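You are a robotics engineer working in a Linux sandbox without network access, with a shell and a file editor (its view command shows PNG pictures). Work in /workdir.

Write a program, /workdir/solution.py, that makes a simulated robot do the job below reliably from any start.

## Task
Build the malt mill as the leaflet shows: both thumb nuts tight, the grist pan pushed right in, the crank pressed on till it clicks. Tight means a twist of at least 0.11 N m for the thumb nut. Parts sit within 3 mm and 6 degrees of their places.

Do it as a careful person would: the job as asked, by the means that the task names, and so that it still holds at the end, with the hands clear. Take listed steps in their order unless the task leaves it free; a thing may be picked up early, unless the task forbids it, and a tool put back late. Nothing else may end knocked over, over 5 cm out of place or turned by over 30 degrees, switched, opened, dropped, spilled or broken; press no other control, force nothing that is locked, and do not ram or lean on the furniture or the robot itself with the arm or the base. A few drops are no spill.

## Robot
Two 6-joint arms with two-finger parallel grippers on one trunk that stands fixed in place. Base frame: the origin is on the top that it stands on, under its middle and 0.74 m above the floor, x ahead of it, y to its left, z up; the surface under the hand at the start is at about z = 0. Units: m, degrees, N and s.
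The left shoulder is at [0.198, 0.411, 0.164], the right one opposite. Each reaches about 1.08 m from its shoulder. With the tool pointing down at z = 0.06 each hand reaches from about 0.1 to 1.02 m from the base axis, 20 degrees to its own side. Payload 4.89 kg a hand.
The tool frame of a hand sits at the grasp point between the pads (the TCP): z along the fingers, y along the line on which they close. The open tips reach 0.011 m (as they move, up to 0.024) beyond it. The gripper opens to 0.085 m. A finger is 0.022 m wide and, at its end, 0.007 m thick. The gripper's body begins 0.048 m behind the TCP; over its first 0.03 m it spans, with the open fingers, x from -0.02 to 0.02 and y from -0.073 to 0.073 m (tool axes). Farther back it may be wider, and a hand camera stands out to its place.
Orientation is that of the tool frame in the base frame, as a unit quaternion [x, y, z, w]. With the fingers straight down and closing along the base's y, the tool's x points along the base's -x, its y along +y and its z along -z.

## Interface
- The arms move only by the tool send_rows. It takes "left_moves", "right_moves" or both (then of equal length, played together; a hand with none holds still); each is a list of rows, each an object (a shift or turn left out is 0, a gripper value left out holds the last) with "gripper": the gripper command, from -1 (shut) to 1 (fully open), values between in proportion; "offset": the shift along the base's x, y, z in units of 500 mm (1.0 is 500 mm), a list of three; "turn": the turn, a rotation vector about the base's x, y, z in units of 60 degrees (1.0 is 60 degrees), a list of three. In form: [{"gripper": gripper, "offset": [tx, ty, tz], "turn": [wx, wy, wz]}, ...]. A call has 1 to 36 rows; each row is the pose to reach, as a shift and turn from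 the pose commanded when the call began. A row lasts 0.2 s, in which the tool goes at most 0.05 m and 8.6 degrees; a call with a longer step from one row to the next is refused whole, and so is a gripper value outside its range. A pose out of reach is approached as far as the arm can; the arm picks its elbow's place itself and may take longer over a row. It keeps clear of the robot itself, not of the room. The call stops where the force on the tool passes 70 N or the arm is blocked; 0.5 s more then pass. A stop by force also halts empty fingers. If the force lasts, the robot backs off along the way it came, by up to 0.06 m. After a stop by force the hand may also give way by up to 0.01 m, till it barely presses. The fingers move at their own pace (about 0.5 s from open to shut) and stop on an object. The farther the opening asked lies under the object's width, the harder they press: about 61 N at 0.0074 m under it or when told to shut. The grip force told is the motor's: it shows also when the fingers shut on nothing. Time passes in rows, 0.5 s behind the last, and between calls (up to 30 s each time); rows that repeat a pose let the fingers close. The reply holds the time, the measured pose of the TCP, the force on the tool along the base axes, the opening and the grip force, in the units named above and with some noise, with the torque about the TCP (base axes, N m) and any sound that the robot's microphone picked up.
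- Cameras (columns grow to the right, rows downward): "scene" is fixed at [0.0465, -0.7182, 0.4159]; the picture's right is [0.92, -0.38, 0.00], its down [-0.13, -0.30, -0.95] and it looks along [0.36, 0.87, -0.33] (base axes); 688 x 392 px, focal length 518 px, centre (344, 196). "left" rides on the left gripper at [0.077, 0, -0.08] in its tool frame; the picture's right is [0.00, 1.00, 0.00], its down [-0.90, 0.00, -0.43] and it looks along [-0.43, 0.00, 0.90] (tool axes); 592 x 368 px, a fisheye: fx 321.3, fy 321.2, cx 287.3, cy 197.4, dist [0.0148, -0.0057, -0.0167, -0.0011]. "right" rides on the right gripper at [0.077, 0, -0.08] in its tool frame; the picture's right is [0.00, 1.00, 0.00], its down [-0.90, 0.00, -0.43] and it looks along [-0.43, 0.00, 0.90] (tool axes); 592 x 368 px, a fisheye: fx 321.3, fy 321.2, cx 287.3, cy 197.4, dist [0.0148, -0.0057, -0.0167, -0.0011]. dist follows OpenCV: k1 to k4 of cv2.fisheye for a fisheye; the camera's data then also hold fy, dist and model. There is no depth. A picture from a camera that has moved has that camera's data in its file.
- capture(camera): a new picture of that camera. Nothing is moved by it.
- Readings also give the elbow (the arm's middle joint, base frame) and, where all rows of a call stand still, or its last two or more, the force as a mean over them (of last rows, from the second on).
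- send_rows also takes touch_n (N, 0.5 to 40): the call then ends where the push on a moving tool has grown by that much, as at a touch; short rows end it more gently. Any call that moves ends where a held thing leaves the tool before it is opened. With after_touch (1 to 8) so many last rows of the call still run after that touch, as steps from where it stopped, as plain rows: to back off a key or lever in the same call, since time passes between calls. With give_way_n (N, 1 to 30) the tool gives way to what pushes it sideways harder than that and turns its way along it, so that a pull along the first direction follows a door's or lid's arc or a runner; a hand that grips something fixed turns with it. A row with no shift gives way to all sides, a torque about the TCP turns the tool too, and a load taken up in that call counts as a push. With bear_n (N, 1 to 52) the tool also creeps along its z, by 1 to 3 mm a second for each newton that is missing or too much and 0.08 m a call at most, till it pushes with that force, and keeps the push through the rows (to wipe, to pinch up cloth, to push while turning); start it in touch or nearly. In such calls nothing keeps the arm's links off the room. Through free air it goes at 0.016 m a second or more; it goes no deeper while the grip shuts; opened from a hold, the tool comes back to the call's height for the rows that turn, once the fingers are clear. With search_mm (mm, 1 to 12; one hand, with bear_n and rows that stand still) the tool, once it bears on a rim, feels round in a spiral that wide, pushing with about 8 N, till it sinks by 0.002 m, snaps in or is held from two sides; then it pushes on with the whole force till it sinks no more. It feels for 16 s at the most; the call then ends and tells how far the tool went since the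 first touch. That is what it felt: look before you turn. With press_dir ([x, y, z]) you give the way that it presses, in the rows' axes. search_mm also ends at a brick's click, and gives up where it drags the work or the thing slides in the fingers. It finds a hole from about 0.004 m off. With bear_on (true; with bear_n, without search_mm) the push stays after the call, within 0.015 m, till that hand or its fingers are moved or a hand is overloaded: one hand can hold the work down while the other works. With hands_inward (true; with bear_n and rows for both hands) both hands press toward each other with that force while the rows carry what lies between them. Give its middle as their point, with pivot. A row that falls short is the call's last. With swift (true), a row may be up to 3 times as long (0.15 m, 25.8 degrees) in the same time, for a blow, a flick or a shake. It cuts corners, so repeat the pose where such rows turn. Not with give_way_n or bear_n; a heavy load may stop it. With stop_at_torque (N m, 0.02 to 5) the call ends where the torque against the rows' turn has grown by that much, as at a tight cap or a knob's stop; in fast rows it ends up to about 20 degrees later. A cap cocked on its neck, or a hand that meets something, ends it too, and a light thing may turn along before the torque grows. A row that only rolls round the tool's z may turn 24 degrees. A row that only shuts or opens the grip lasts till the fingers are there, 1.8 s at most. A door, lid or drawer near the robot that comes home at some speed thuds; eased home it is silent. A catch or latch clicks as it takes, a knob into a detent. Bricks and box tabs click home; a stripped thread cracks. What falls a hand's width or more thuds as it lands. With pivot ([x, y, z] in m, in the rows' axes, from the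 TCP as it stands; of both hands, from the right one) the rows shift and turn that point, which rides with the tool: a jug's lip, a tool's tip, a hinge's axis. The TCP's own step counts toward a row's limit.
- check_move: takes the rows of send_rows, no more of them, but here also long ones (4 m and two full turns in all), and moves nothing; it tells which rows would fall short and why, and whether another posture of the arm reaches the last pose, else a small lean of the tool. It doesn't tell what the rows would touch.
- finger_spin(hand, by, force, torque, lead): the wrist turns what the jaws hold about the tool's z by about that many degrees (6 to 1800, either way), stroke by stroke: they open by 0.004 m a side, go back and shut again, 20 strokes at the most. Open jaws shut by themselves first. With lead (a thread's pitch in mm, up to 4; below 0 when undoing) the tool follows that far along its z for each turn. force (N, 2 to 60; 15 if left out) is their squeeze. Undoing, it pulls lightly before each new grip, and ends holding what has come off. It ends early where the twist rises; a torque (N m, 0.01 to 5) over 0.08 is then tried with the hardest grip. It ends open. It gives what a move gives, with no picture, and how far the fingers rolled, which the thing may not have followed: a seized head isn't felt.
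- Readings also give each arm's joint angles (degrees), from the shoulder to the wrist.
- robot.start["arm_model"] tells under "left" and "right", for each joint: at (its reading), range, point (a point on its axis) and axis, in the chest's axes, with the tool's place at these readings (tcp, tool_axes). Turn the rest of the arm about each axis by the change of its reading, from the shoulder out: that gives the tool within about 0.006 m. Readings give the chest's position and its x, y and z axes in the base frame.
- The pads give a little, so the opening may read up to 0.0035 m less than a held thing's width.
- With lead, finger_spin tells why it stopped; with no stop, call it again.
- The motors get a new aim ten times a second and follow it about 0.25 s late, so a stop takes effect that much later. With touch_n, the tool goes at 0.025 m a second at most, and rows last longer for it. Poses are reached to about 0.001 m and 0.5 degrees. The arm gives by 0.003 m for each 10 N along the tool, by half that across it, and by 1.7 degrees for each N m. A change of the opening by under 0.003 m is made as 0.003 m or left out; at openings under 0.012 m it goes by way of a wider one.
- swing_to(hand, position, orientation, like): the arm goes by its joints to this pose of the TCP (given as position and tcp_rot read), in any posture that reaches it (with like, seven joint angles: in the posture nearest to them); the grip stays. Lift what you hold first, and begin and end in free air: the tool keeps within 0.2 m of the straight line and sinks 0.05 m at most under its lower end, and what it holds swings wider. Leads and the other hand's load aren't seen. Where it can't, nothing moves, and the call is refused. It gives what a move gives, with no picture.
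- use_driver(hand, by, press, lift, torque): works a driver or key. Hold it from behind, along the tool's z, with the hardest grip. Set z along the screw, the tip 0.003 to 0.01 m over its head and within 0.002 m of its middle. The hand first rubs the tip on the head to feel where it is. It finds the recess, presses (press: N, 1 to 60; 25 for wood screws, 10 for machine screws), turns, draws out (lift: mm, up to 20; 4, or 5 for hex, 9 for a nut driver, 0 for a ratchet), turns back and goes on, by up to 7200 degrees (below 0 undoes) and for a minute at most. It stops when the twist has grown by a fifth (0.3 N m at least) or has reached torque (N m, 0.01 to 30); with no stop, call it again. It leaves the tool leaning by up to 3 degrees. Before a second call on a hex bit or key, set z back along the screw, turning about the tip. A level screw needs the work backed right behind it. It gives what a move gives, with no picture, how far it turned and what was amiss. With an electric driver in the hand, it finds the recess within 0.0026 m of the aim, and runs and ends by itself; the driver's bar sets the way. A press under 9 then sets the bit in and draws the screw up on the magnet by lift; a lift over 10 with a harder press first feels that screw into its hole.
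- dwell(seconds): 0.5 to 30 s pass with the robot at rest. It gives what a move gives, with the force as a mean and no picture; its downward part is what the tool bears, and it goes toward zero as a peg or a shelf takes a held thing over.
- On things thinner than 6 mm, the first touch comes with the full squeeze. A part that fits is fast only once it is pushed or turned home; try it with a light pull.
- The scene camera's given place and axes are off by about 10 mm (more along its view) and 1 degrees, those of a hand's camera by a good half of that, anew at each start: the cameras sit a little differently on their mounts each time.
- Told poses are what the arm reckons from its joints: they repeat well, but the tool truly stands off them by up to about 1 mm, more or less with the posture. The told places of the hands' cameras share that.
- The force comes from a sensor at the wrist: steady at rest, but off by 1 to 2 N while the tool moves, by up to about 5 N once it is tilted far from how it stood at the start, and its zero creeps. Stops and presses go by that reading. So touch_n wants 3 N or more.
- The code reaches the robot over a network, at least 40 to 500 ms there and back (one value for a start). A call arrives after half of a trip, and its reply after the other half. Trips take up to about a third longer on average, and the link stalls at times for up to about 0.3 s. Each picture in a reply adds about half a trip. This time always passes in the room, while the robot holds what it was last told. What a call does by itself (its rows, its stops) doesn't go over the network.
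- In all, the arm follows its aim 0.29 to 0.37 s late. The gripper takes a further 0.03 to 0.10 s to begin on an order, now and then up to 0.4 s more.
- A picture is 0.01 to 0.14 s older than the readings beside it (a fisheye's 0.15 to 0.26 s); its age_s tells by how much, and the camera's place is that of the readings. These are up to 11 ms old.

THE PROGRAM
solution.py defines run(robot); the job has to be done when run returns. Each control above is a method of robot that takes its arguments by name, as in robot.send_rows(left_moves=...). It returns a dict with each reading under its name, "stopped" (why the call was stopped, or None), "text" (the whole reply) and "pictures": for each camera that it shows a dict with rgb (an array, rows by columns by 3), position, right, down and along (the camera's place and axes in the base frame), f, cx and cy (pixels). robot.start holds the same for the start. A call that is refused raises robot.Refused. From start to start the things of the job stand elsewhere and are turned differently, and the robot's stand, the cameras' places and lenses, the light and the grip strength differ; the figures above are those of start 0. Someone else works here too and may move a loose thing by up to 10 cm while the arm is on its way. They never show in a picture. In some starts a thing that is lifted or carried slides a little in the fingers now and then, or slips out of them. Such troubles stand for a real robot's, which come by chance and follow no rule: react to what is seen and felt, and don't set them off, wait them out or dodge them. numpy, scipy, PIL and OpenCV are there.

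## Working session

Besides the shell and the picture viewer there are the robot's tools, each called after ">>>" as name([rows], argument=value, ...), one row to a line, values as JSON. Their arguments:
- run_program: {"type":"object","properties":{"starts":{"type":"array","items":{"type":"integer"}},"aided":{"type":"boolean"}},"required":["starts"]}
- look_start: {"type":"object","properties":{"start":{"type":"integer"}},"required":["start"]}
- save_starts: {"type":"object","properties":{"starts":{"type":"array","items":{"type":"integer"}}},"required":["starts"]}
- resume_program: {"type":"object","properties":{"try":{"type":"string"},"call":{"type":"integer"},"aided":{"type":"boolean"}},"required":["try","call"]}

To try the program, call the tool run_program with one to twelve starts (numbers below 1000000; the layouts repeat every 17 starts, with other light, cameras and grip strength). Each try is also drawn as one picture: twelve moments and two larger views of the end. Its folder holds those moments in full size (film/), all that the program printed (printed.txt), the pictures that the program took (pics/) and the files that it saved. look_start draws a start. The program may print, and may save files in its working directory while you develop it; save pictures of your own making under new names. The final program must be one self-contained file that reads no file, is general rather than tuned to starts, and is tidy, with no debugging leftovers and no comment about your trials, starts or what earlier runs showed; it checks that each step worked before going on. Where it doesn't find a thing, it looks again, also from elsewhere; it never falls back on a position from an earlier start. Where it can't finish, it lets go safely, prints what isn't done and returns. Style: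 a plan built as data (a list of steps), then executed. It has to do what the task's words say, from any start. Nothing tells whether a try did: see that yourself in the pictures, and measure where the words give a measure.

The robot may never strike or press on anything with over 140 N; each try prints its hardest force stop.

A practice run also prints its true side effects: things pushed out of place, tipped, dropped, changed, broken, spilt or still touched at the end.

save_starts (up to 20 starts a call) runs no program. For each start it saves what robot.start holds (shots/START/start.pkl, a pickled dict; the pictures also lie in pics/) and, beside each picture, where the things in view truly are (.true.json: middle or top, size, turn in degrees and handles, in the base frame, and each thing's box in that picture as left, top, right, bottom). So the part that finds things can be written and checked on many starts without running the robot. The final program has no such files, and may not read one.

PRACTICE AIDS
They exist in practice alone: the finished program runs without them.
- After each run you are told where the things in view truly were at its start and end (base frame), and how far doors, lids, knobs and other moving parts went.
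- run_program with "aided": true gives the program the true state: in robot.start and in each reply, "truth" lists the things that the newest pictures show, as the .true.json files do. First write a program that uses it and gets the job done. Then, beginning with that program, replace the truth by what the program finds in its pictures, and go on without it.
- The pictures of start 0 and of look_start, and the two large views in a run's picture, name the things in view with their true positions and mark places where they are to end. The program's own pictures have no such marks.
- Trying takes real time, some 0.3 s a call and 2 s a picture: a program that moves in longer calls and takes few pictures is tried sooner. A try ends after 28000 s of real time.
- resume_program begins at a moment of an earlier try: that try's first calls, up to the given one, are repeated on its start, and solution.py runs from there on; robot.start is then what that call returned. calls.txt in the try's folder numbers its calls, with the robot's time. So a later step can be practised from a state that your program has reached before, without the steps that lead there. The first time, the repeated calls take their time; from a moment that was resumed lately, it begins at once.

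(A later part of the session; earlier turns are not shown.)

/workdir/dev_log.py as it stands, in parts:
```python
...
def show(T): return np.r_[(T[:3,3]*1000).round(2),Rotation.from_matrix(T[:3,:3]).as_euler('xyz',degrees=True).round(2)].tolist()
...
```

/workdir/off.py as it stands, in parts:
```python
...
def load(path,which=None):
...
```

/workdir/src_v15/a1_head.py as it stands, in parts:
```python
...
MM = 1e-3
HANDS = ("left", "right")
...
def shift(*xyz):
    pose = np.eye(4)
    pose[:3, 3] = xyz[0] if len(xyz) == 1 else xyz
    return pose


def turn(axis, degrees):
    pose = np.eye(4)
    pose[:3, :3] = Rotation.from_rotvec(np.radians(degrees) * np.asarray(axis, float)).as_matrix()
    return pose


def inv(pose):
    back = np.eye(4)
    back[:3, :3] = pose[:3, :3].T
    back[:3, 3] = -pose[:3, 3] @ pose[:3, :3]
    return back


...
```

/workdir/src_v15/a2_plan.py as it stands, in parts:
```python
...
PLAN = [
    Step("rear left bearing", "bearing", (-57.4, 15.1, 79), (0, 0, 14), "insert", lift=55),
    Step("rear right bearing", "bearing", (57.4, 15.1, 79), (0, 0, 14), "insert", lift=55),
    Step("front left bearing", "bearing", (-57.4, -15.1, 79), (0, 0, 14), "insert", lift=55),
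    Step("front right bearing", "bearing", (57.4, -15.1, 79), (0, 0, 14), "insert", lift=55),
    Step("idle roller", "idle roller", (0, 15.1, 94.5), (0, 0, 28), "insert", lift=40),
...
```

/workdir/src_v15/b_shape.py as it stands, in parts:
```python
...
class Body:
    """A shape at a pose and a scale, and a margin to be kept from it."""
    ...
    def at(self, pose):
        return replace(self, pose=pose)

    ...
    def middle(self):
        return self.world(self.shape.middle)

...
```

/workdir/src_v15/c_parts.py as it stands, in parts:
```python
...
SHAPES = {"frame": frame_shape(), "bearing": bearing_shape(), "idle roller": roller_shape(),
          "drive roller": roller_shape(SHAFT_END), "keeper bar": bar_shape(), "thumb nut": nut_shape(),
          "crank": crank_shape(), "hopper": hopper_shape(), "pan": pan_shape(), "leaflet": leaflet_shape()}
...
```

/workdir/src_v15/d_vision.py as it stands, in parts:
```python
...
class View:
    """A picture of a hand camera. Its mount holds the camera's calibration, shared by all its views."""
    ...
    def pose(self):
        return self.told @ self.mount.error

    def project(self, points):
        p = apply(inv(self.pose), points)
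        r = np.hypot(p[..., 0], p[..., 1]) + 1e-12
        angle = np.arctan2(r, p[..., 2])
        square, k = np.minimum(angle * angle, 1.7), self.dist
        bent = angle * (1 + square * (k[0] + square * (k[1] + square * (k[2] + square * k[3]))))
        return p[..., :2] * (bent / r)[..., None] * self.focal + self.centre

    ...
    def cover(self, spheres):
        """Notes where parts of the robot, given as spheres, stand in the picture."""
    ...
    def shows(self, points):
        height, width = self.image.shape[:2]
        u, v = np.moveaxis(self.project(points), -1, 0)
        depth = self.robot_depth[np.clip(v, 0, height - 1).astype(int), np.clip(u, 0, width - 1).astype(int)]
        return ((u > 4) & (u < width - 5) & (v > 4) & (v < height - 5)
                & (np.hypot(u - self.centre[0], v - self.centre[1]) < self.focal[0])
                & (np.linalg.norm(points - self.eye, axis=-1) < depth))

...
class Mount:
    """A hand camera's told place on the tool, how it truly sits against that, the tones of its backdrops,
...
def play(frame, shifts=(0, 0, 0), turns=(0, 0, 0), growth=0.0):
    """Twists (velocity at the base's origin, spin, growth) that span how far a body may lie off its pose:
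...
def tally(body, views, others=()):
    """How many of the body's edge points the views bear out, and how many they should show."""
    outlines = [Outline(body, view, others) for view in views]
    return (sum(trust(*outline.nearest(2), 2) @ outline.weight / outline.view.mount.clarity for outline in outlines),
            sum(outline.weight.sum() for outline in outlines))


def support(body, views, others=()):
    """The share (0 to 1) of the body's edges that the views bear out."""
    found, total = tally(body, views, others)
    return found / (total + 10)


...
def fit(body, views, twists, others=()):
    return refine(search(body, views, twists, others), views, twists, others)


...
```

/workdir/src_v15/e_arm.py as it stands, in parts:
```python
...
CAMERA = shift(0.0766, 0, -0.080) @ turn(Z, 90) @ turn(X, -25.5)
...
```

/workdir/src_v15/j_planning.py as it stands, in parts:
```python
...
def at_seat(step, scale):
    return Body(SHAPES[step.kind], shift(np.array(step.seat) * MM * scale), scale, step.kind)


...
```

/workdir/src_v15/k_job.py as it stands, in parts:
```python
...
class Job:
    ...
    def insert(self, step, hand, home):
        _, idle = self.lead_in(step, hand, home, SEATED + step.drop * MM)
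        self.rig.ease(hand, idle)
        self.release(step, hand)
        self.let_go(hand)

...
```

View /workdir/runs/049_start124/film.png

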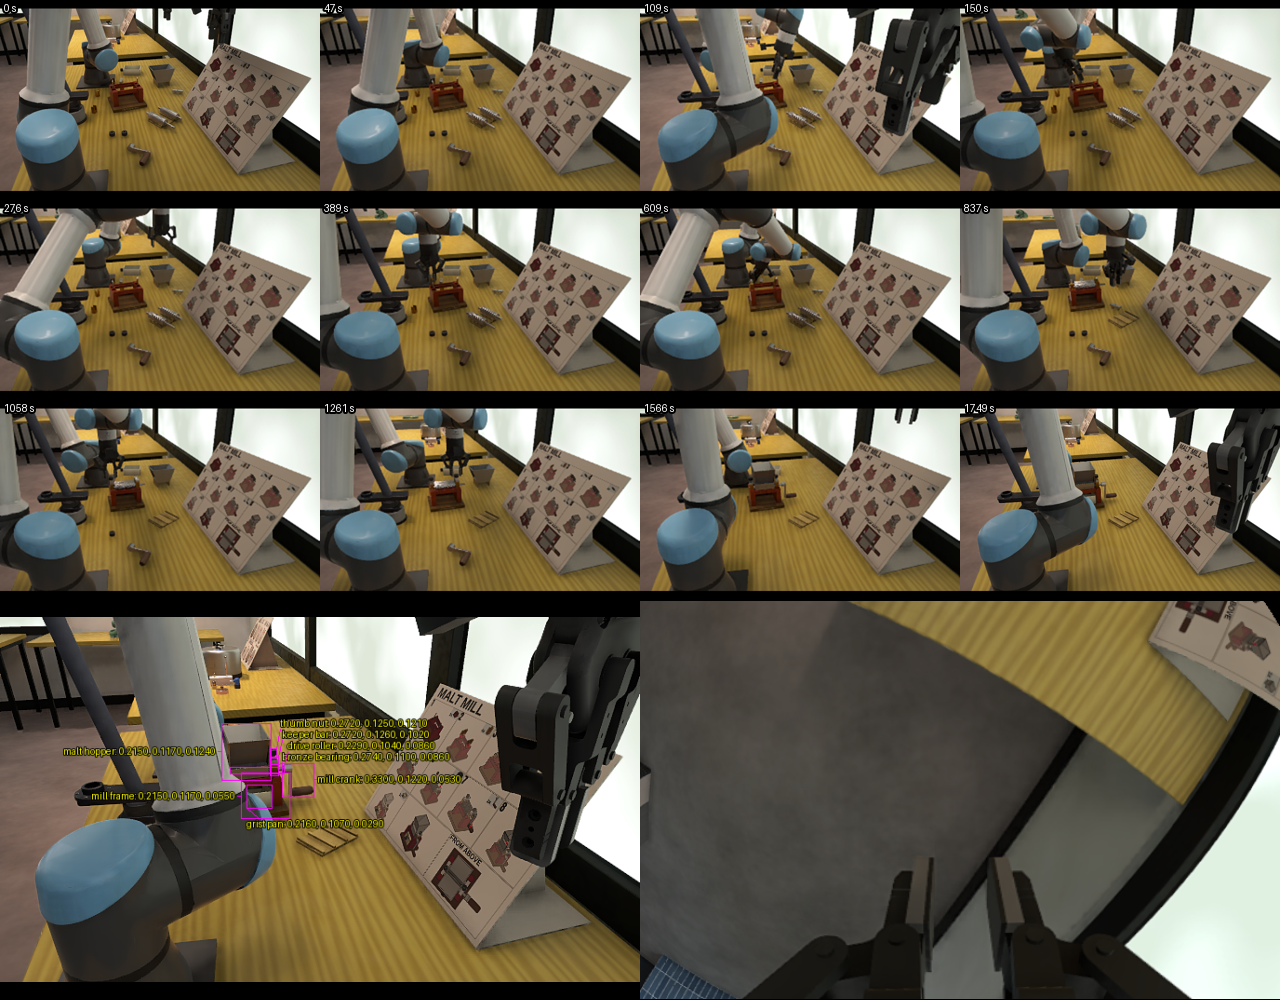

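```bash
cd /workdir && cat runs/049_start124/pics/667_right.json; echo; grep -n "def capture" -A22 src/g_rig.py; grep -n "^class Mount" -A70 src/d_vision.py | cut -c1-150; sed -n 322,360p src/d_vision.py; grep -n "def at_seat" -A8 src/*.py; grep -n "^class Body" -A22 src/b_shape.py; grep -n "^def play" -A8 src/d_vision.py; grep -n "^def fit(" -A8 src/d_vision.py;  grep -n "^def refine(" -A3 src/d_vision.py
```

```text
{"position": [0.2419, 0.0056, 0.2383], "right": [0.6605, 0.7045, 0.2593], "down": [0.7498, -0.6016, -0.2756], "along": [-0.0382, 0.3765, -0.9257], "f": 321.3, "cx": 287.3, "cy": 197.4, "fy": 321.2, "dist": [0.0148, -0.0057, -0.0167, -0.0011], "model": "fisheye", "age_s": 0.237}
378:    def capture(self, hand):
379-        picture = self.call("capture", camera=hand)["pictures"][hand]
380-        mount = self.mounts[hand]
381-        view = View(picture, mount)
382-        tool = view.told @ inv(CAMERA)
383-        self.camera_offsets[hand].append((view.told[:3, 3] - self.tool(hand)[:3, 3]) @ tool[:3, :3])
384-        mount.told[:3, 3] = np.median(self.camera_offsets[hand], 0)
385-        own = self.robot_spheres(hand, self.joints(hand))
386-        view.cover(np.r_[own[own[:, 3] > 0.005], self.robot_spheres(other(hand))])
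387-        view.blockers = [(Body(finger_pads(self.gap(hand)), view.tool), 0.3 * MM)]
388-        return view
389-
390-    def loads(self):
391-        return [load.at(self.tool(hand) @ load.pose) for hand, load in self.held.items() if load]
146:class Mount:
147-    """A hand camera's told place on the tool, how it truly sits against that, the tones of its backdrops,
148-    and how clearly it shows edges, against a good camera in good light."""
149-    told: np.ndarray
150-    error: np.ndarray = field(default_factory=lambda: np.eye(4))
151-    backdrops: dict = field(default_factory=dict)
152-    clarity: float = 1.0
153-
154-    def learn_backdrops(self, views):
155-        for name in ("table", "plate"):
156-            sample = np.vstack([view.tones()[view.backdrops()[name][0]][::7] for view in views])
157-            if len(sample) > 50:
158-                sample = sample[::len(sample) // 1500 + 1]
159-                self.backdrops[name] = sample[(cdist(sample, sample) < 1.5).sum(1).argmax()]
160-
161-
162-class Outline:
163-    """The points on a body's edges that a view should show, and how they move in its picture."""
164-
165-    def __init__(self, body, view, others=(), most=None):
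166-        eye = view.eye
167-        index = body.shape.seen_from(body.local(eye), most)
168-        points = body.world(body.shape.points[index])
169-        keep = view.shows(points)
170-        for other, margin in itertools.chain(view.blockers, ((other, 0.2 * MM) for other in others)):
171-            keep[keep] = ~other.hides(points[keep], eye, margin)
172-        self.view, self.index, self.points = view, index[keep], points[keep]
173-        self.pixels = view.project(self.points)
174-        self.slope = (view.project(self.points[:, None] + 1e-5 * np.eye(3)) - self.pixels[:, None]) / 1e-5
175-        along = np.einsum("ikj,ik->ij", self.slope, body.shape.along[self.index] @ body.pose[:3, :3].T)
176-        density = np.linalg.norm(self.slope, axis=(1, 2)) / np.sqrt(2)
177-        self.weight = body.shape.weight[self.index] * np.minimum(1, np.linalg.norm(along, axis=1) / density)
178-        self.along = unit(along)
179-        self.across = self.along[:, ::-1] * [1, -1]
180-        self.direction = (np.arctan2(*self.across.T[::-1]) * DIRECTIONS / np.pi).round().astype(int) % DIRECTIONS
181-        self.origin = body.pose[:3, 3]
182-
183-    def flow(self, twists):
184-        """Pixel motions (points x twists x 2) for twists of the body, see play()."""
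185-        motion = (twists[:, :3] + np.cross(twists[:, 3:6], self.points[:, None])
186-                  + twists[:, 6:] * (self.points - self.origin)[:, None])
187-        return motion @ self.slope
188-
189-    def score(self, moves, blur):
190-        """How much edge lies under the points after each set of moves (sets x points x 2)."""
191-        maps = self.view.ridges[blur]
192-        u, v = np.moveaxis(self.pixels + 0.5 + moves, -1, 0).astype(np.int32)
193-        return maps[self.direction, v.clip(0, maps.shape[1] - 1), u.clip(0, maps.shape[2] - 1)] @ self.weight / 255
194-
195-    def nearest(self, reach):
196-        """For each point, how far across it the likeliest edge lies (pixels) and how clear that is."""
197-        if not len(self.index):
198-            return np.zeros(0), np.zeros(0)
199-        steps = np.arange(-np.ceil(reach) - 1.5, np.ceil(reach) + 1.51, 0.5)
200-        line = self.pixels[:, None] + self.across[:, None] * steps[:, None]
201-        a, b, c = (self.view.colours(line + side * self.along[:, None]) for side in (-1.0, 0.0, 1.0))
202-        mean = (a + b + c) / 3
203-        rise = np.linalg.norm(mean[:, 2:] - mean[:, :-2], axis=2)
204-        askew = np.linalg.norm(a - c, axis=2)[:, 2:-2] / 2
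205-        contrast = np.maximum(0, rise[:, 1:-1] - askew) / (np.linalg.norm(mean[:, 2:-2], axis=2) + 60)
206-        offsets = steps[2:-2]
207-        peak = (rise[:, 1:-1] >= rise[:, :-2]) & (rise[:, 1:-1] > rise[:, 2:]) & (abs(offsets) <= reach + 0.3)
208-        clear = peak * contrast ** 2 / (contrast ** 2 + 0.04 ** 2)
209-        best = (clear * np.exp(-(offsets / reach) ** 2)).argmax(1)
210-        row = np.arange(len(best))
211-        a, b, c = (rise[row, best + k] for k in range(3))
212-        fine = np.clip(0.5 * (a - c) / np.minimum(a - 2 * b + c, -1e-6), -0.5, 0.5)
213-        return offsets[best] + fine * 0.5, clear[row, best]
214-
215-
216-def trust(offset, clear, reach):
def calibrate(body, views):
    """Fits the pose and scale of an upright body, and with them the mount of the camera that took the views."""
    mount = views[0].mount
    rough = play(shift(body.middle), (12, 12, 0), (0, 0, 3), 0.06)
    guides = [fit(search(body, [view], rough, count=6000), [view], play(shift(body.middle), (2, 2, 5), (1.5, 1.5, 1.5)))
              for view in views]
    marks = [view.project(guide.world(body.shape.points)) for view, guide in zip(views, guides)]
    sureness = [support(guide, [view]) ** 2 for view, guide in zip(views, guides)]
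    for step, reach in enumerate((30, 10, 5, 3, 2.5, 2, 1.5, 1.5, 1.5)):
        twists = play(shift(body.middle), (10, 10, 10), (0, 0, 3), 0.03)
        normal, push = np.eye(11), np.zeros(11)
        for view, mark, sure in zip(views, marks, sureness):
            outline = Outline(body, view)
            if step < 4:
                offset, clear = ((mark[outline.index] - outline.pixels) * outline.across).sum(1), sure
            else:
                offset, clear = outline.nearest(reach)
            weight = trust(offset, clear, reach) * outline.weight
            flow = np.concatenate([outline.flow(twists), -outline.flow(play(view.pose, (5, 5, 5), (1, 1, 1)))], 1)
            effect = np.einsum("ikj,ij->ik", flow, outline.across)
            normal, push = normal + effect.T @ (effect * weight[:, None]), push + effect.T @ (weight * offset)
        change = np.linalg.solve(normal, push)
        body = twisted(body, change[:5] @ twists)
        mount.error = mount.error @ nudge(np.eye(4), np.r_[5 * MM * change[5:8], np.radians(change[8:11])])
    return body
src/j_planning.py:20:def at_seat(step, scale):
src/j_planning.py-21-    return Body(SHAPES[step.kind], shift(np.array(step.seat) * MM * scale), scale, step.kind)
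src/j_planning.py-22-
src/j_planning.py-23-
src/j_planning.py-24-def alike(part):
src/j_planning.py-25-    """The poses in which a part stands just as it does."""
src/j_planning.py-26-    return [part.pose @ symmetry for symmetry in SYMMETRIES[part.kind]]
src/j_planning.py-27-
src/j_planning.py-28-
120:class Body:
121-    """A shape at a pose and a scale, and a margin to be kept from it."""
122-    shape: Shape
123-    pose: np.ndarray
124-    scale: float = 1.0
125-    kind: str = ""
126-    margin: float = 0.0
127-
128-    def at(self, pose):
129-        return replace(self, pose=pose)
130-
131-    def local(self, points):
132-        return apply(inv(self.pose), points) / self.scale
133-
134-    def world(self, points):
135-        return apply(self.pose, np.asarray(points, float) * self.scale)
136-
137-    @property
138-    def middle(self):
139-        return self.world(self.shape.middle)
140-
141-    @property
142-    def radius(self):
220:def play(frame, shifts=(0, 0, 0), turns=(0, 0, 0), growth=0.0):
221-    """Twists (velocity at the base's origin, spin, growth) that span how far a body may lie off its pose:
222-    shifts (mm) along and turns (degrees) about the axes of a frame."""
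223-    axes = frame[:3, :3].T
224-    spins = axes * np.radians(turns)[:, None]
225-    twists = np.r_[np.c_[axes * np.array(shifts)[:, None] * MM, np.zeros((3, 4))],
226-                   np.c_[np.cross(frame[:3, 3], spins), spins, np.zeros(3)], [[0, 0, 0, 0, 0, 0, growth]]]
227-    return twists[twists.any(1)]
228-
301:def fit(body, views, twists, others=()):
302-    return refine(search(body, views, twists, others), views, twists, others)
303-
304-
305-def fit_in_fingers(body, view):
306-    """The best fit of the ways in which a body's weight can slide and swing it between the pads."""
307-    pads, across = view.tool, view.tool[:3, 1]
308-    down = unit(across * across[2] - Z)
309-    pads[:3, :3] = np.c_[np.cross(across, down), across, down]
257:def refine(body, views, twists, others=(), reaches=(2.5, 2, 1.5, 1.5)):
258-    """The pose nearby at which the body's edges lie best on those in the views."""
259-    gone = np.zeros(len(twists))
260-    for reach in reaches:
```

```bash
cd /workdir && cat > endfit.py <<'EOF'
# endfit.py "RUN x y z yaw scale" ..: measures the mounted parts in a try's last hand pictures
import sys; sys.path.insert(0,'/workdir')
from off import *
for arg in sys.argv[1:]:
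    run,*v=arg.split();x,y,z,yaw,s=map(float,v)
    frame=Body(SHAPES['frame'],turn(Z,yaw),s,'frame');frame.pose[:3,3]=np.array([x,y,z])*MM-frame.middle
    files=sorted(glob.glob(f'/workdir/runs/{run}/pics/*t.json'),key=lambda f:int(f.split('/')[-1].split('_')[0]))[-26:]
    mounts={h:Mount(CAMERA.copy()) for h in HANDS};V=[]
    for f in files:
        p=json.load(open(f));p['rgb']=cv2.imread(f[:-4]+'png')[...,::-1].copy();h='left' if 'left' in f else 'right'
        view=View(p,mounts[h]);view.hand=h;view.name=f.split('/')[-1][:-5];view.cover(np.zeros((0,4)));view.blockers=[]
        if np.linalg.norm(view.eye-frame.middle)<.36 and view.shows(frame.middle[None])[0]: V.append(view)
    parts=lambda fr:{st.name:(lambda b:b.at(fr.pose@b.pose))(at_seat(st,s)) for st in PLAN if st.final}
    out=[];best={}
    for view in V:
        f=fit(frame,[view],play(shift(frame.middle),(10,10,10),(1.5,1.5,1.5)))
        P=parts(f);f=fit(f,[view],play(shift(frame.middle),(1.5,1.5,2),(1,1,1)),list(P.values()));P=parts(f)
        fs=support(f,[view],list(P.values()))
        if fs<.3: continue
        for n,b in P.items():
            oth=[f]+[o for o in P.values() if o is not b]
            if tally(b,[view],oth)[1]>25: best[n]=max(best.get(n,0),support(b,[view],oth))
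        c=P['crank'];oth=[f]+[o for o in P.values() if o is not c]
        if tally(c,[view],oth)[1]<90: continue
        g=fit(c,[view],play(c.pose,(1.5,1.5,.5),(15,0,0)),oth);sc=support(g,[view],oth)
        if sc>.35: out.append(np.array(show(inv(c.pose)@g.pose))[[0,1,2,3]])
    print(run,'crank hub xyz, swing:',np.median(out,0).round(1) if out else None,'swings',[round(float(o[3]),1) for o in out])
    print('   ',' '.join(f"{''.join(w[0] for w in n.split())}:{v:.2f}" for n,v in best.items()))
EOF
(timeout 560 python3 endfit.py "049_start124 215 117 55 8 0.998" "049_start129 200 110 60 -15 1.02" "049_start125 277 -30 56 -64 .994" "049_start122 189 -45 63 -43 1.036" "049_start120 351 -82 62 -124 1.03" > /tmp/a.txt 2>&1 &
timeout 560 python3 endfit.py "049_start121 493 112 64 179 1.006" "049_start123 362 3 55 -111 1.022" "049_start126 191 -120 55 93 .97" "049_start127 373 -133 63 -167 1.04" "049_start128 263 -157 63 -100 1.004" > /tmp/b.txt 2>&1; wait); cat /tmp/a.txt /tmp/b.txt
```

```text
049_start124 crank hub xyz, swing: [ 1.1  0.1 -0.5  4.6] swings [4.7, 4.0, 4.6]
    ir:0.12 dr:0.21 rkb:0.28 rtn:0.49 c:0.18 h:0.34 frb:0.18 gpri:0.34 rlb:0.15 flb:0.33 lkb:0.18 ltn:0.46
049_start129 crank hub xyz, swing: [ 0.2 -0.3 -0.2 -1.2] swings [-0.6, -1.3, -1.3, -1.0]
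    dr:0.12 rkb:0.35 rtn:0.37 c:0.30 h:0.26 gpri:0.41 lkb:0.11 ltn:0.59 rrb:0.31 frb:0.31 flb:0.07
049_start125 crank hub xyz, swing: [ 1.3  0.2 -0.   0.2] swings [0.5, 0.0, -0.3, 1.3]
    rkb:0.18 rtn:0.41 c:0.38 h:0.30 dr:0.14 lkb:0.47 ltn:0.44 gpri:0.20 flb:0.25 rrb:0.32 frb:0.31
049_start122 crank hub xyz, swing: [0.4 0.9 0.2 0. ] swings [-0.5, 0.3, -0.2, 0.5]
    dr:0.12 lkb:0.32 ltn:0.41 c:0.42 h:0.28 gpri:0.33 flb:0.37 frb:0.19 rkb:0.44 rtn:0.39 rlb:0.16 rrb:0.27
049_start120 crank hub xyz, swing: [ 1.2  0.   0.4 -0.4] swings [-0.4, -0.1, -2.1]
    flb:0.33 dr:0.06 lkb:0.28 ltn:0.52 c:0.22 h:0.29 gpri:0.20 rrb:0.22 frb:0.27 rkb:0.37 rtn:0.47
049_start121 crank hub xyz, swing: [ 0.1  0.7 -0.1  0. ] swings [-0.4, 1.2, 0.0, 0.1, 0.0]
    ir:0.12 dr:0.18 rkb:0.51 rtn:0.45 c:0.55 h:0.30 flb:0.32 lkb:0.32 ltn:0.51 gpri:0.19 frb:0.33
049_start123 crank hub xyz, swing: [ 0.7  0.3 -0.1 -0. ] swings [0.2, 0.1, 0.2, -0.1, -0.6, -0.6, -0.0]
    dr:0.37 rkb:0.53 rtn:0.53 c:0.47 h:0.45 rlb:0.37 flb:0.49 ir:0.33 lkb:0.46 ltn:0.60 gpri:0.26 frb:0.29
049_start126 crank hub xyz, swing: [ 0.2  0.1 -0.1 -0.9] swings [-1.1, 2.6, -0.8, -2.0]
    dr:0.20 rkb:0.24 rtn:0.56 c:0.40 h:0.28 gpri:0.17 rrb:0.17 frb:0.34 ir:0.06 lkb:0.45 ltn:0.45 rlb:0.27 flb:0.26
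049_start127 crank hub xyz, swing: [ 0.1  0.1  0.4 -1.1] swings [-1.1]
    rkb:0.30 rtn:0.25 c:0.48 h:0.31 flb:0.37 lkb:0.54 ltn:0.56 gpri:0.43 dr:0.12 rlb:0.41 frb:0.10
049_start128 crank hub xyz, swing: [ 1.  -0.3 -0.2  0.6] swings [1.7, 0.6, -0.4]
    rlb:0.08 flb:0.38 ir:0.03 lkb:0.20 ltn:0.06 gpri:0.27 dr:0.10 rkb:0.49 rtn:0.33 c:0.26 h:0.14
```

```bash
cd /workdir; python3 - <<'EOF'
import sys; sys.path.insert(0,'/workdir')
from off import *
F={120:(351,-82,62),121:(493,112,64),122:(189,-45,63),123:(362,3,55),124:(215,117,55),125:(277,-30,56),126:(191,-120,55),127:(373,-133,63),128:(263,-157,63),129:(200,110,60)}
T=[]
for s,m in F.items():
    m=np.array(m)*MM+[0,0,.03]
    files=sorted(glob.glob(f'/workdir/runs/049_start{s}/pics/*t.json'),key=lambda f:int(f.split('/')[-1].split('_')[0]))
    for f in files[-2:]:
        p=json.load(open(f));im=cv2.imread(f[:-4]+'png');p['rgb']=im
        u,v=View(p,Mount(CAMERA.copy())).project(m[None])[0]
        c=cv2.getRectSubPix(im,(340,300),(float(u),float(np.clip(v,150,218))));c=(255*(c/255)**.7).astype(np.uint8)
        cv2.putText(c,str(s),(4,18),0,.6,(0,255,255),2);T.append(c)
cv2.imwrite('/workdir/v/end049.png',np.vstack([np.hstack(T[i:i+4]) for i in range(0,20,4)]))
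EOF
timeout 500 python3 crankfit.py 044 045 047 048 2>&1 | cut -c1-110
```

```text
-110 047_83 [1.7, 1.7, 2.0, 2.7] ['-7.633'] ['43']
90 044_61 [-0.0, -0.6, -0.4, -0.4] ['0.378'] []
90 044_62 [-0.0, -0.2, 0.3, -0.5] ['-0.889'] ['20']
90 044_63 [1.1, -0.3, -0.1] ['-5.859'] ['43']
90 044_64 [0.3, 0.1, -0.4, 0.1] ['-0.971'] ['14']
90 044_65 [0.2, -1.2, -0.9, -0.8] ['-6.762'] ['35']
90 044_66 [-0.5, 0.2, 0.2] ['-6.873'] ['35']
90 044_67 [-1.7, 0.3, -0.5] ['-0.435'] ['14']
90 044_73 [-2.8, -3.0, -3.0, -2.7] ['-1.49'] ['20']
90 045_68 [0.1, 0.4, 1.4, 1.1] ['-2.948'] ['27']
90 045_71 [-0.4, -0.2, -0.4, -0.4] ['-4.927'] ['27']
90 045_74 [-0.5, 0.1] ['-4.474'] ['27']
90 045_75 [4.7, 4.8, 4.7, 5.3] ['-1.159'] ['14']
90 045_76 [-0.4, -0.8, -0.4] ['0.167'] []
90 045_79 [1.2, -0.1, 1.6, -0.2] ['-1.47'] ['20']
90 045_82 [-0.2, 0.1, -0.5, -1.0] ['-7.426'] ['35']
90 045_84 [-0.7, -0.6, -0.9, 0.2] ['-9.117'] ['35']
90 047_70 [-1.1, -1.0, -1.2, -1.0] ['-3.46'] ['20']
90 047_78 [0.2, 0.2, -0.3, -0.0] ['-3.199'] ['27']
90 047_80 [-0.0, -0.2, -0.1] ['-1.687'] ['27']
90 047_81 [5.8, 5.8, 5.5, 6.0] ['-4.129'] []
90 047_92 [-3.0, -2.7, -2.8, -3.1] ['-8.446'] ['27']
90 048_85 [-0.1, 1.1, 0.1, -0.2] ['-2.724'] ['14']
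90 048_86 [-0.3, -1.0] ['-1.435'] ['20']
90 048_89 [-0.2, 0.8, -0.3, 0.0] ['-1.776'] ['20']
90 048_90 [-4.7, -4.5, -4.4, -5.0] ['-7.319'] ['27']
90 048_91 [-0.7, -0.1, 0.1, 0.3] ['-1.142'] ['20']
90 048_93 [0.0, -0.2, -0.1] ['-4.586'] ['35']
90 048_94 [-0.2, -0.2, -0.4, -0.3] ['-0.172'] []
90 048_96 [0.0, -0.0, -0.5, -0.5] ['-9.718'] ['43']
```

View /workdir/v/end049.png

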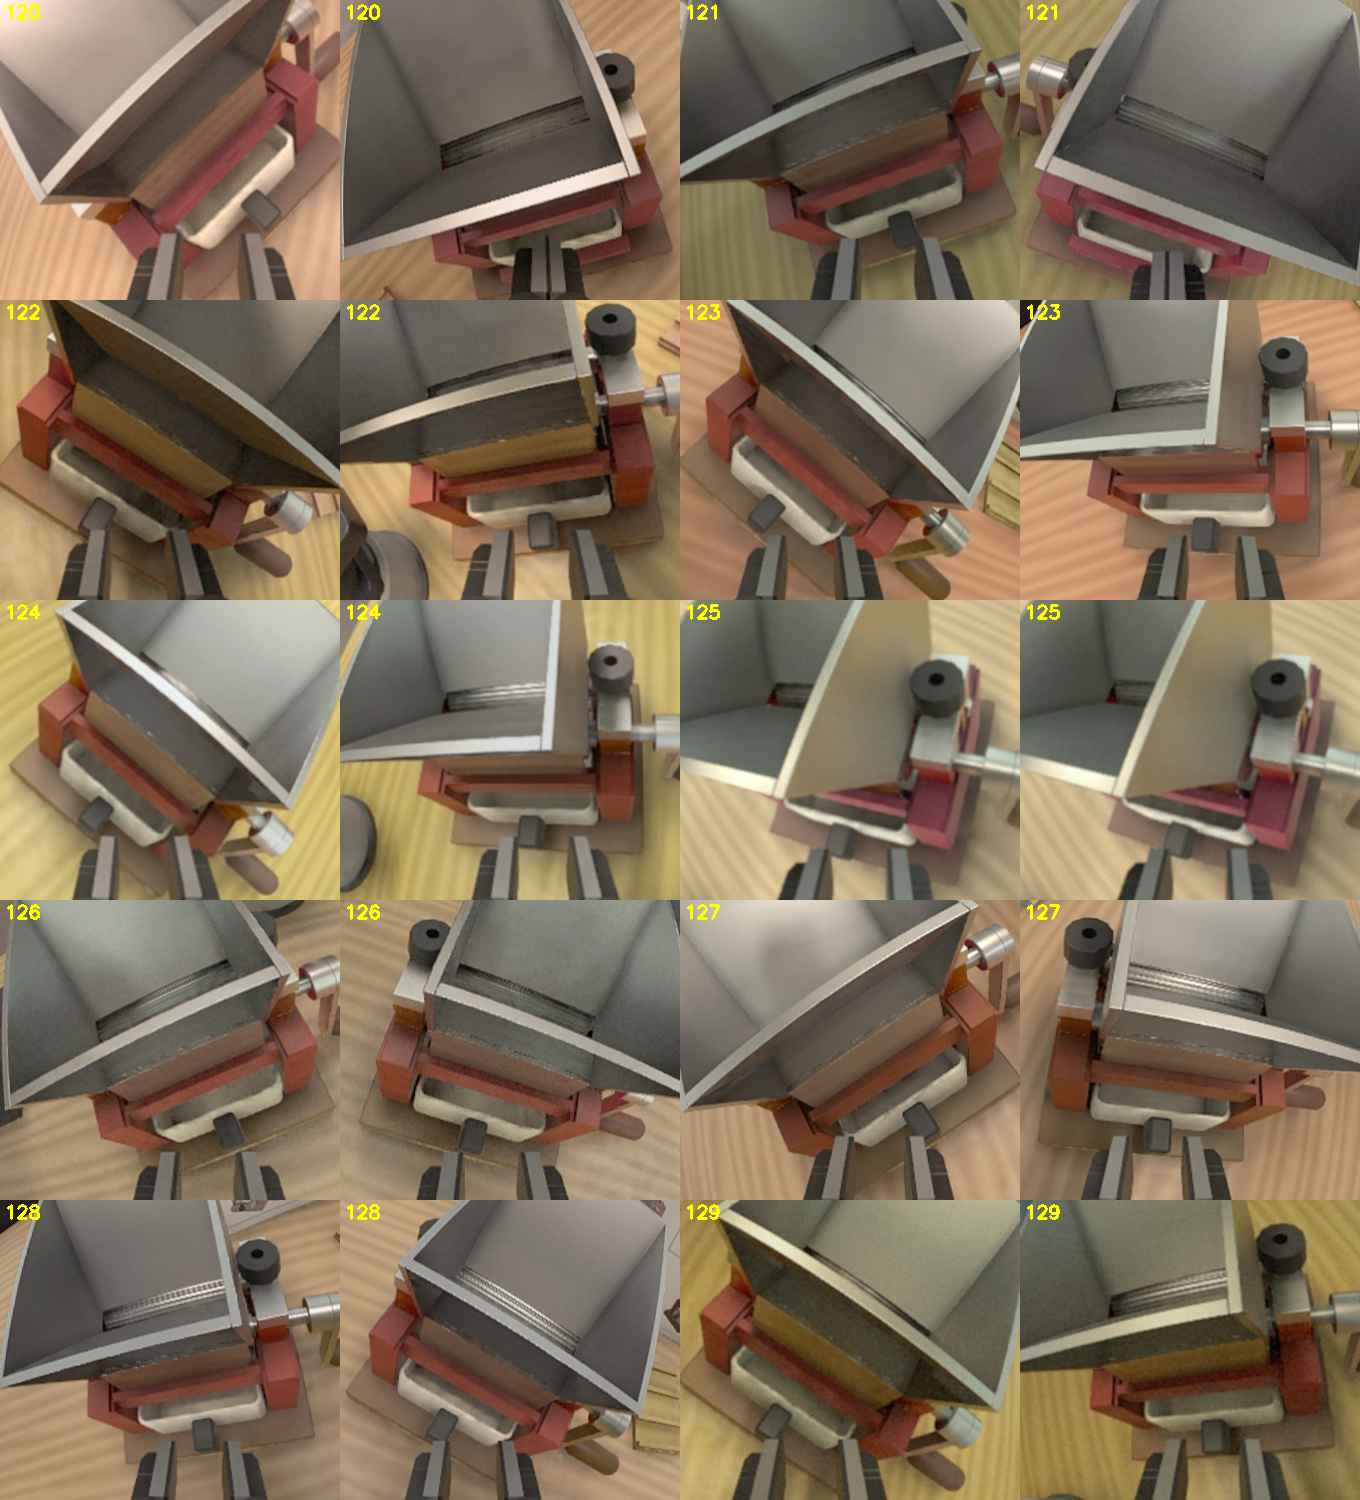

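>>> run_program(starts=[130,131,132,133,134,135,136])

```text
start 130: the program ran to its end; ended at 1870 s after 597 calls; force stops 0; side effects: none; picture: runs/050_start130/film.png
truly, at the start (base frame, m): mill frame middle [0.345, 0.149, 0.054], turned -99.0 degrees; bronze bearing middle [0.33, 0.451, 0.009], turned -4.0 degrees; bronze bearing middle [0.158, 0.118, 0.009], turned 3.0 degrees; bronze bearing middle [0.373, 0.468, 0.009], turned 68.0 degrees; bronze bearing middle [0.239, 0.174, 0.009], turned 19.0 degrees; drive roller middle [0.373, -0.102, 0.013], turned -2.0 degrees; idle roller middle [0.438, -0.093, 0.013], turned 177.0 degrees; keeper bar middle [0.327, 0.295, 0.003], turned 97.0 degrees; keeper bar middle [0.209, 0.307, 0.003], turned 175.0 degrees; malt hopper middle [0.196, 0.581, 0.042], turned 83.0 degrees; grist pan middle [0.573, 0.334, 0.013], turned -171.0 degrees; thumb nut middle [0.116, 0.11, 0.001], turned -149.0 degrees; thumb nut middle [0.274, -0.095, 0.001], turned 103.0 degrees; mill crank middle [0.271, -0.163, 0.004], turned 2.0 degrees; leaflet middle [0.609, -0.034, 0.124], turned -83.0 degrees; roller cradle middle [0.406, -0.092, -0.001], turned -93.0 degrees
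truly, at the end (base frame, m): mill frame middle [0.345, 0.149, 0.054], turned -99.0 degrees; bronze bearing middle [0.351, 0.094, 0.084], turned -98.0 degrees; bronze bearing middle [0.367, 0.201, 0.084], turned 82.0 degrees; bronze bearing middle [0.323, 0.097, 0.084], turned 82.0 degrees; drive roller middle [0.33, 0.14, 0.084], turned 172.0 degrees; idle roller middle [0.36, 0.148, 0.084], turned -8.0 degrees; keeper bar middle [0.337, 0.095, 0.099], turned 83.0 degrees; malt hopper middle [0.346, 0.149, 0.12], turned -99.0 degrees; grist pan middle [0.335, 0.151, 0.029], turned -99.0 degrees; thumb nut middle [0.337, 0.095, 0.117], turned -33.0 degrees; mill crank middle [0.315, 0.043, 0.052], turned 152.0 degrees
rear left bearing: a part slipped out of the fingers
rear right bearing: a part slipped out of the fingers
right keeper bar: a part slipped out of the fingers
The malt mill is built.

start 131: the program ran to its end; ended at 1804 s after 552 calls; force stops 0; side effects: none; picture: runs/050_start131/film.png
truly, at the start (base frame, m): mill frame middle [0.414, -0.029, 0.058], turned 94.0 degrees; bronze bearing middle [0.362, 0.095, 0.012], turned 69.0 degrees; bronze bearing middle [0.283, -0.087, 0.012], turned 99.0 degrees; bronze bearing middle [0.211, -0.117, 0.012], turned -18.0 degrees; bronze bearing middle [0.247, 0.05, 0.012], turned 65.0 degrees; drive roller middle [0.375, -0.259, 0.016], turned 3.0 degrees; idle roller middle [0.44, -0.245, 0.016], turned -178.0 degrees; keeper bar middle [0.179, 0.343, 0.006], turned -92.0 degrees; keeper bar middle [0.4, 0.194, 0.006], turned -45.0 degrees; malt hopper middle [0.549, 0.199, 0.045], turned -59.0 degrees; grist pan middle [0.52, 0.393, 0.016], turned -130.0 degrees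; thumb nut middle [0.233, -0.2, 0.004], turned -94.0 degrees; thumb nut middle [0.098, -0.057, 0.004], turned 32.0 degrees; mill crank middle [0.248, -0.368, 0.006], turned -37.0 degrees; leaflet middle [0.614, -0.328, 0.134], turned -94.0 degrees; roller cradle middle [0.407, -0.246, 0.001], turned -88.0 degrees
truly, at the end (base frame, m): mill frame middle [0.412, -0.031, 0.058], turned 123.0 degrees; bronze bearing middle [0.394, 0.024, 0.088], turned 123.0 degrees; bronze bearing middle [0.455, -0.069, 0.088], turned 123.0 degrees; drive roller middle [0.418, -0.012, 0.088], turned 33.0 degrees; keeper bar middle [0.382, 0.017, 0.104], turned 123.0 degrees; malt hopper middle [0.412, -0.031, 0.126], turned -58.0 degrees; grist pan middle [0.421, -0.025, 0.033], turned 123.0 degrees; thumb nut middle [0.442, -0.077, 0.122], turned 118.0 degrees; thumb nut middle [0.382, 0.016, 0.122], turned -88.0 degrees; mill crank middle [0.364, 0.072, 0.056], turned -18.0 degrees
The malt mill is built.

start 132: the program ran to its end; ended at 1952 s after 658 calls; force stops 0; side effects: none; picture: runs/050_start132/film.png
truly, at the start (base frame, m): mill frame middle [0.292, 0.01, 0.056], turned -50.0 degrees; bronze bearing middle [0.448, -0.104, 0.007], turned -69.0 degrees; bronze bearing middle [0.278, 0.167, 0.007], turned 146.0 degrees; bronze bearing middle [0.345, 0.228, 0.007], turned -6.0 degrees; bronze bearing middle [0.531, 0.252, 0.007], turned -65.0 degrees; drive roller middle [0.252, -0.207, 0.011], turned -13.0 degrees; idle roller middle [0.323, -0.209, 0.011], turned 167.0 degrees; keeper bar middle [0.521, 0.188, 0.001], turned 179.0 degrees; keeper bar middle [0.397, 0.217, 0.001], turned -132.0 degrees; malt hopper middle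 [0.521, 0.077, 0.042], turned -103.0 degrees; grist pan middle [0.308, 0.415, 0.011], turned -156.0 degrees; thumb nut middle [0.176, -0.204, -0.001], turned -100.0 degrees; mill crank middle [0.248, -0.416, 0.001], turned 0.0 degrees; leaflet middle [0.506, -0.392, 0.127], turned -89.0 degrees
truly, at the end (base frame, m): mill frame middle [0.29, 0.012, 0.056], turned -50.0 degrees; bronze bearing middle [0.264, 0.067, 0.088], turned -50.0 degrees; bronze bearing middle [0.316, -0.043, 0.088], turned -50.0 degrees; drive roller middle [0.286, -0.007, 0.088], turned -140.0 degrees; idle roller middle [0.303, 0.022, 0.088], turned 40.0 degrees; keeper bar middle [0.328, -0.033, 0.104], turned -50.0 degrees; malt hopper middle [0.289, 0.012, 0.127], turned -50.0 degrees; grist pan middle [0.283, 0.004, 0.029], turned -50.0 degrees; thumb nut middle [0.328, -0.033, 0.123], turned -32.0 degrees; mill crank middle [0.354, -0.087, 0.054], turned -149.0 degrees
rear left bearing: the hopper seems to have been moved
rear left bearing: a part slipped out of the fingers
front right bearing: a part slipped out of the fingers
front right bearing: the pan seems to have been moved
right keeper bar: a part slipped out of the fingers
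grist pan into the frame's mouth: the left arm fell short
The malt mill is built.

start 133: the program ran to its end; ended at 1747 s after 581 calls; force stops 0; side effects: none; picture: runs/050_start133/film.png
truly, at the start (base frame, m): mill frame middle [0.353, 0.153, 0.061], turned 97.0 degrees; bronze bearing middle [0.255, 0.351, 0.016], turned 98.0 degrees; bronze bearing middle [0.208, 0.21, 0.016], turned -11.0 degrees; bronze bearing middle [0.032, 0.124, 0.016], turned 52.0 degrees; bronze bearing middle [0.211, 0.158, 0.016], turned -12.0 degrees; drive roller middle [0.287, -0.05, 0.019], turned -27.0 degrees; idle roller middle [0.35, -0.069, 0.019], turned 153.0 degrees; keeper bar middle [0.007, 0.313, 0.01], turned -81.0 degrees; keeper bar middle [0.098, 0.269, 0.01], turned 137.0 degrees; malt hopper middle [0.355, 0.374, 0.049], turned 90.0 degrees; grist pan middle [0.1, 0.571, 0.019], turned 79.0 degrees; thumb nut middle [0.221, 0.091, 0.008], turned 86.0 degrees; thumb nut middle [0.147, -0.045, 0.008], turned -121.0 degrees; mill crank middle [0.079, -0.105, 0.01], turned 2.0 degrees; leaflet middle [0.549, -0.144, 0.125], turned -81.0 degrees; roller cradle middle [0.321, -0.054, 0.005], turned -117.0 degrees
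truly, at the end (base frame, m): mill frame middle [0.354, 0.151, 0.061], turned 126.0 degrees; bronze bearing middle [0.334, 0.204, 0.091], turned 126.0 degrees; bronze bearing middle [0.374, 0.098, 0.091], turned -54.0 degrees; drive roller middle [0.359, 0.169, 0.091], turned 36.0 degrees; idle roller middle [0.342, 0.143, 0.091], turned -144.0 degrees; keeper bar middle [0.322, 0.196, 0.106], turned -54.0 degrees; keeper bar middle [0.386, 0.107, 0.106], turned 124.0 degrees; malt hopper middle [0.355, 0.151, 0.128], turned 126.0 degrees; grist pan middle [0.362, 0.157, 0.036], turned 126.0 degrees; thumb nut middle [0.386, 0.107, 0.124], turned 2.0 degrees; thumb nut middle [0.322, 0.196, 0.124], turned -172.0 degrees; mill crank middle [0.302, 0.249, 0.059], turned 26.0 degrees
right keeper bar: the keeper bar seems to have been moved
right keeper bar: the keeper bar isn't where it was seen
The malt mill is built.

start 134: the program ran to its end; ended at 1750 s after 597 calls; force stops 0; side effects: none; picture: runs/050_start134/film.png
truly, at the start (base frame, m): mill frame middle [0.35, 0.031, 0.058], turned -86.0 degrees; bronze bearing middle [0.328, -0.118, 0.01], turned -132.0 degrees; bronze bearing middle [0.522, 0.285, 0.01], turned -177.0 degrees; bronze bearing middle [0.499, 0.058, 0.01], turned -64.0 degrees; bronze bearing middle [0.224, 0.368, 0.01], turned 38.0 degrees; drive roller middle [0.436, -0.169, 0.014], turned 10.0 degrees; idle roller middle [0.501, -0.144, 0.014], turned -170.0 degrees; keeper bar middle [0.196, 0.042, 0.004], turned -69.0 degrees; keeper bar middle [0.252, 0.465, 0.004], turned 133.0 degrees; malt hopper middle [0.312, 0.203, 0.045], turned 24.0 degrees; grist pan middle [0.412, 0.446, 0.014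], turned 157.0 degrees; thumb nut middle [0.225, -0.076, 0.002], turned -93.0 degrees; thumb nut middle [0.225, -0.153, 0.002], turned 15.0 degrees; mill crank middle [0.199, -0.309, 0.004], turned 23.0 degrees; leaflet middle [0.658, -0.271, 0.125], turned -83.0 degrees; roller cradle middle [0.467, -0.15, -0.001], turned -80.0 degrees
truly, at the end (base frame, m): mill frame middle [0.351, 0.034, 0.058], turned -68.0 degrees; bronze bearing middle [0.316, 0.082, 0.09], turned -68.0 degrees; bronze bearing middle [0.359, -0.026, 0.09], turned -68.0 degrees; drive roller middle [0.342, 0.017, 0.089], turned -158.0 degrees; idle roller middle [0.366, 0.04, 0.089], turned 22.0 degrees; keeper bar middle [0.329, 0.088, 0.106], turned -70.0 degrees; keeper bar middle [0.373, -0.02, 0.106], turned 112.0 degrees; malt hopper middle [0.351, 0.033, 0.128], turned -68.0 degrees; grist pan middle [0.342, 0.03, 0.032], turned -68.0 degrees; thumb nut middle [0.373, -0.02, 0.125], turned -98.0 degrees; thumb nut middle [0.33, 0.088, 0.125], turned 4.0 degrees; mill crank middle [0.381, -0.079, 0.056], turned 166.0 degrees
rear left bearing: the hopper seems to have been moved
drive roller: it doesn't go in
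right keeper bar: the right arm fell short
right keeper bar: the right arm fell short
The malt mill is built.

start 135: the program ran to its end; ended at 1885 s after 547 calls; force stops 0; side effects: none; picture: runs/050_start135/film.png
truly, at the start (base frame, m): mill frame middle [0.339, -0.181, 0.065], turned -175.0 degrees; bronze bearing middle [0.244, 0.113, 0.016], turned 125.0 degrees; bronze bearing middle [0.185, -0.006, 0.016], turned 146.0 degrees; bronze bearing middle [0.163, -0.179, 0.016], turned 176.0 degrees; bronze bearing middle [0.134, 0.23, 0.016], turned 93.0 degrees; drive roller middle [0.419, -0.449, 0.02], turned 36.0 degrees; idle roller middle [0.467, -0.397, 0.02], turned -144.0 degrees; keeper bar middle [0.349, 0.046, 0.01], turned 176.0 degrees; keeper bar middle [0.297, 0.004, 0.01], turned -129.0 degrees; malt hopper middle [0.519, 0.053, 0.052], turned 74.0 degrees; grist pan middle [0.451, 0.252, 0.02], turned -98.0 degrees; thumb nut middle [0.162, -0.309, 0.008], turned 170.0 degrees; thumb nut middle [0.281, -0.384, 0.008], turned -131.0 degrees; mill crank middle [0.236, -0.474, 0.011], turned 3.0 degrees
truly, at the end (base frame, m): mill frame middle [0.338, -0.181, 0.065], turned -176.0 degrees; bronze bearing middle [0.398, -0.191, 0.097], turned -176.0 degrees; bronze bearing middle [0.396, -0.161, 0.097], turned -176.0 degrees; drive roller middle [0.326, -0.166, 0.097], turned 94.0 degrees; idle roller middle [0.34, -0.196, 0.097], turned -86.0 degrees; keeper bar middle [0.28, -0.185, 0.113], turned -175.0 degrees; keeper bar middle [0.397, -0.176, 0.113], turned -177.0 degrees; malt hopper middle [0.338, -0.18, 0.136], turned 4.0 degrees; grist pan middle [0.337, -0.17, 0.038], turned -176.0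 degrees; thumb nut middle [0.28, -0.185, 0.132], turned 15.0 degrees; thumb nut middle [0.397, -0.176, 0.132], turned 158.0 degrees; mill crank middle [0.221, -0.174, 0.063], turned 93.0 degrees; roller cradle middle [0.437, -0.419, 0.005], turned -54.0 degrees
left thumb nut: the thumb nut seems to have been moved
left thumb nut: the thumb nut isn't where it was seen
The malt mill is built.

start 136: the program ran to its end; ended at 1875 s after 584 calls; force stops 1, the hardest at 70 N; side effects: none; picture: runs/050_start136/film.png
truly, at the start (base frame, m): mill frame middle [0.294, 0.238, 0.064], turned -12.0 degrees; bronze bearing middle [0.131, 0.58, 0.016], turned -20.0 degrees; bronze bearing middle [0.224, 0.389, 0.016], turned -75.0 degrees; bronze bearing middle [0.17, 0.231, 0.016], turned -157.0 degrees; bronze bearing middle [0.272, 0.551, 0.016], turned -73.0 degrees; drive roller middle [0.416, -0.058, 0.02], turned 5.0 degrees; idle roller middle [0.483, -0.039, 0.02], turned -175.0 degrees; keeper bar middle [0.201, 0.601, 0.01], turned 77.0 degrees; keeper bar middle [0.365, 0.549, 0.01], turned -6.0 degrees; malt hopper middle [0.548, 0.293, 0.051], turned -86.0 degrees; grist pan middle [0.487, 0.56, 0.02], turned -107.0 degrees; thumb nut middle [0.326, 0.03, 0.008], turned 127.0 degrees; thumb nut middle [0.209, 0.02, 0.008], turned 148.0 degrees; mill crank middle [0.309, -0.173, 0.011], turned 21.0 degrees; roller cradle middle [0.449, -0.042, 0.005], turned -85.0 degrees; leaflet middle [0.652, -0.106, 0.125], turned -93.0 degrees
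truly, at the end (base frame, m): mill frame middle [0.296, 0.211, 0.064], turned -15.0 degrees; bronze bearing middle [0.347, 0.182, 0.095], turned 165.0 degrees; bronze bearing middle [0.355, 0.211, 0.095], turned -15.0 degrees; drive roller middle [0.304, 0.194, 0.095], turned -105.0 degrees; idle roller middle [0.3, 0.226, 0.095], turned 75.0 degrees; keeper bar middle [0.351, 0.196, 0.111], turned 165.0 degrees; malt hopper middle [0.296, 0.211, 0.133], turned -16.0 degrees; grist pan middle [0.293, 0.201, 0.038], turned -15.0 degrees; thumb nut middle [0.351, 0.196, 0.13], turned 132.0 degrees; mill crank middle [0.403, 0.167, 0.062], turned -147.0 degrees
making room round the frame: the left arm met something
making room round the frame: the right arm met something
right keeper bar: the keeper bar seems to have been moved
right keeper bar: the keeper bar isn't where it was seen
The malt mill is built.
```

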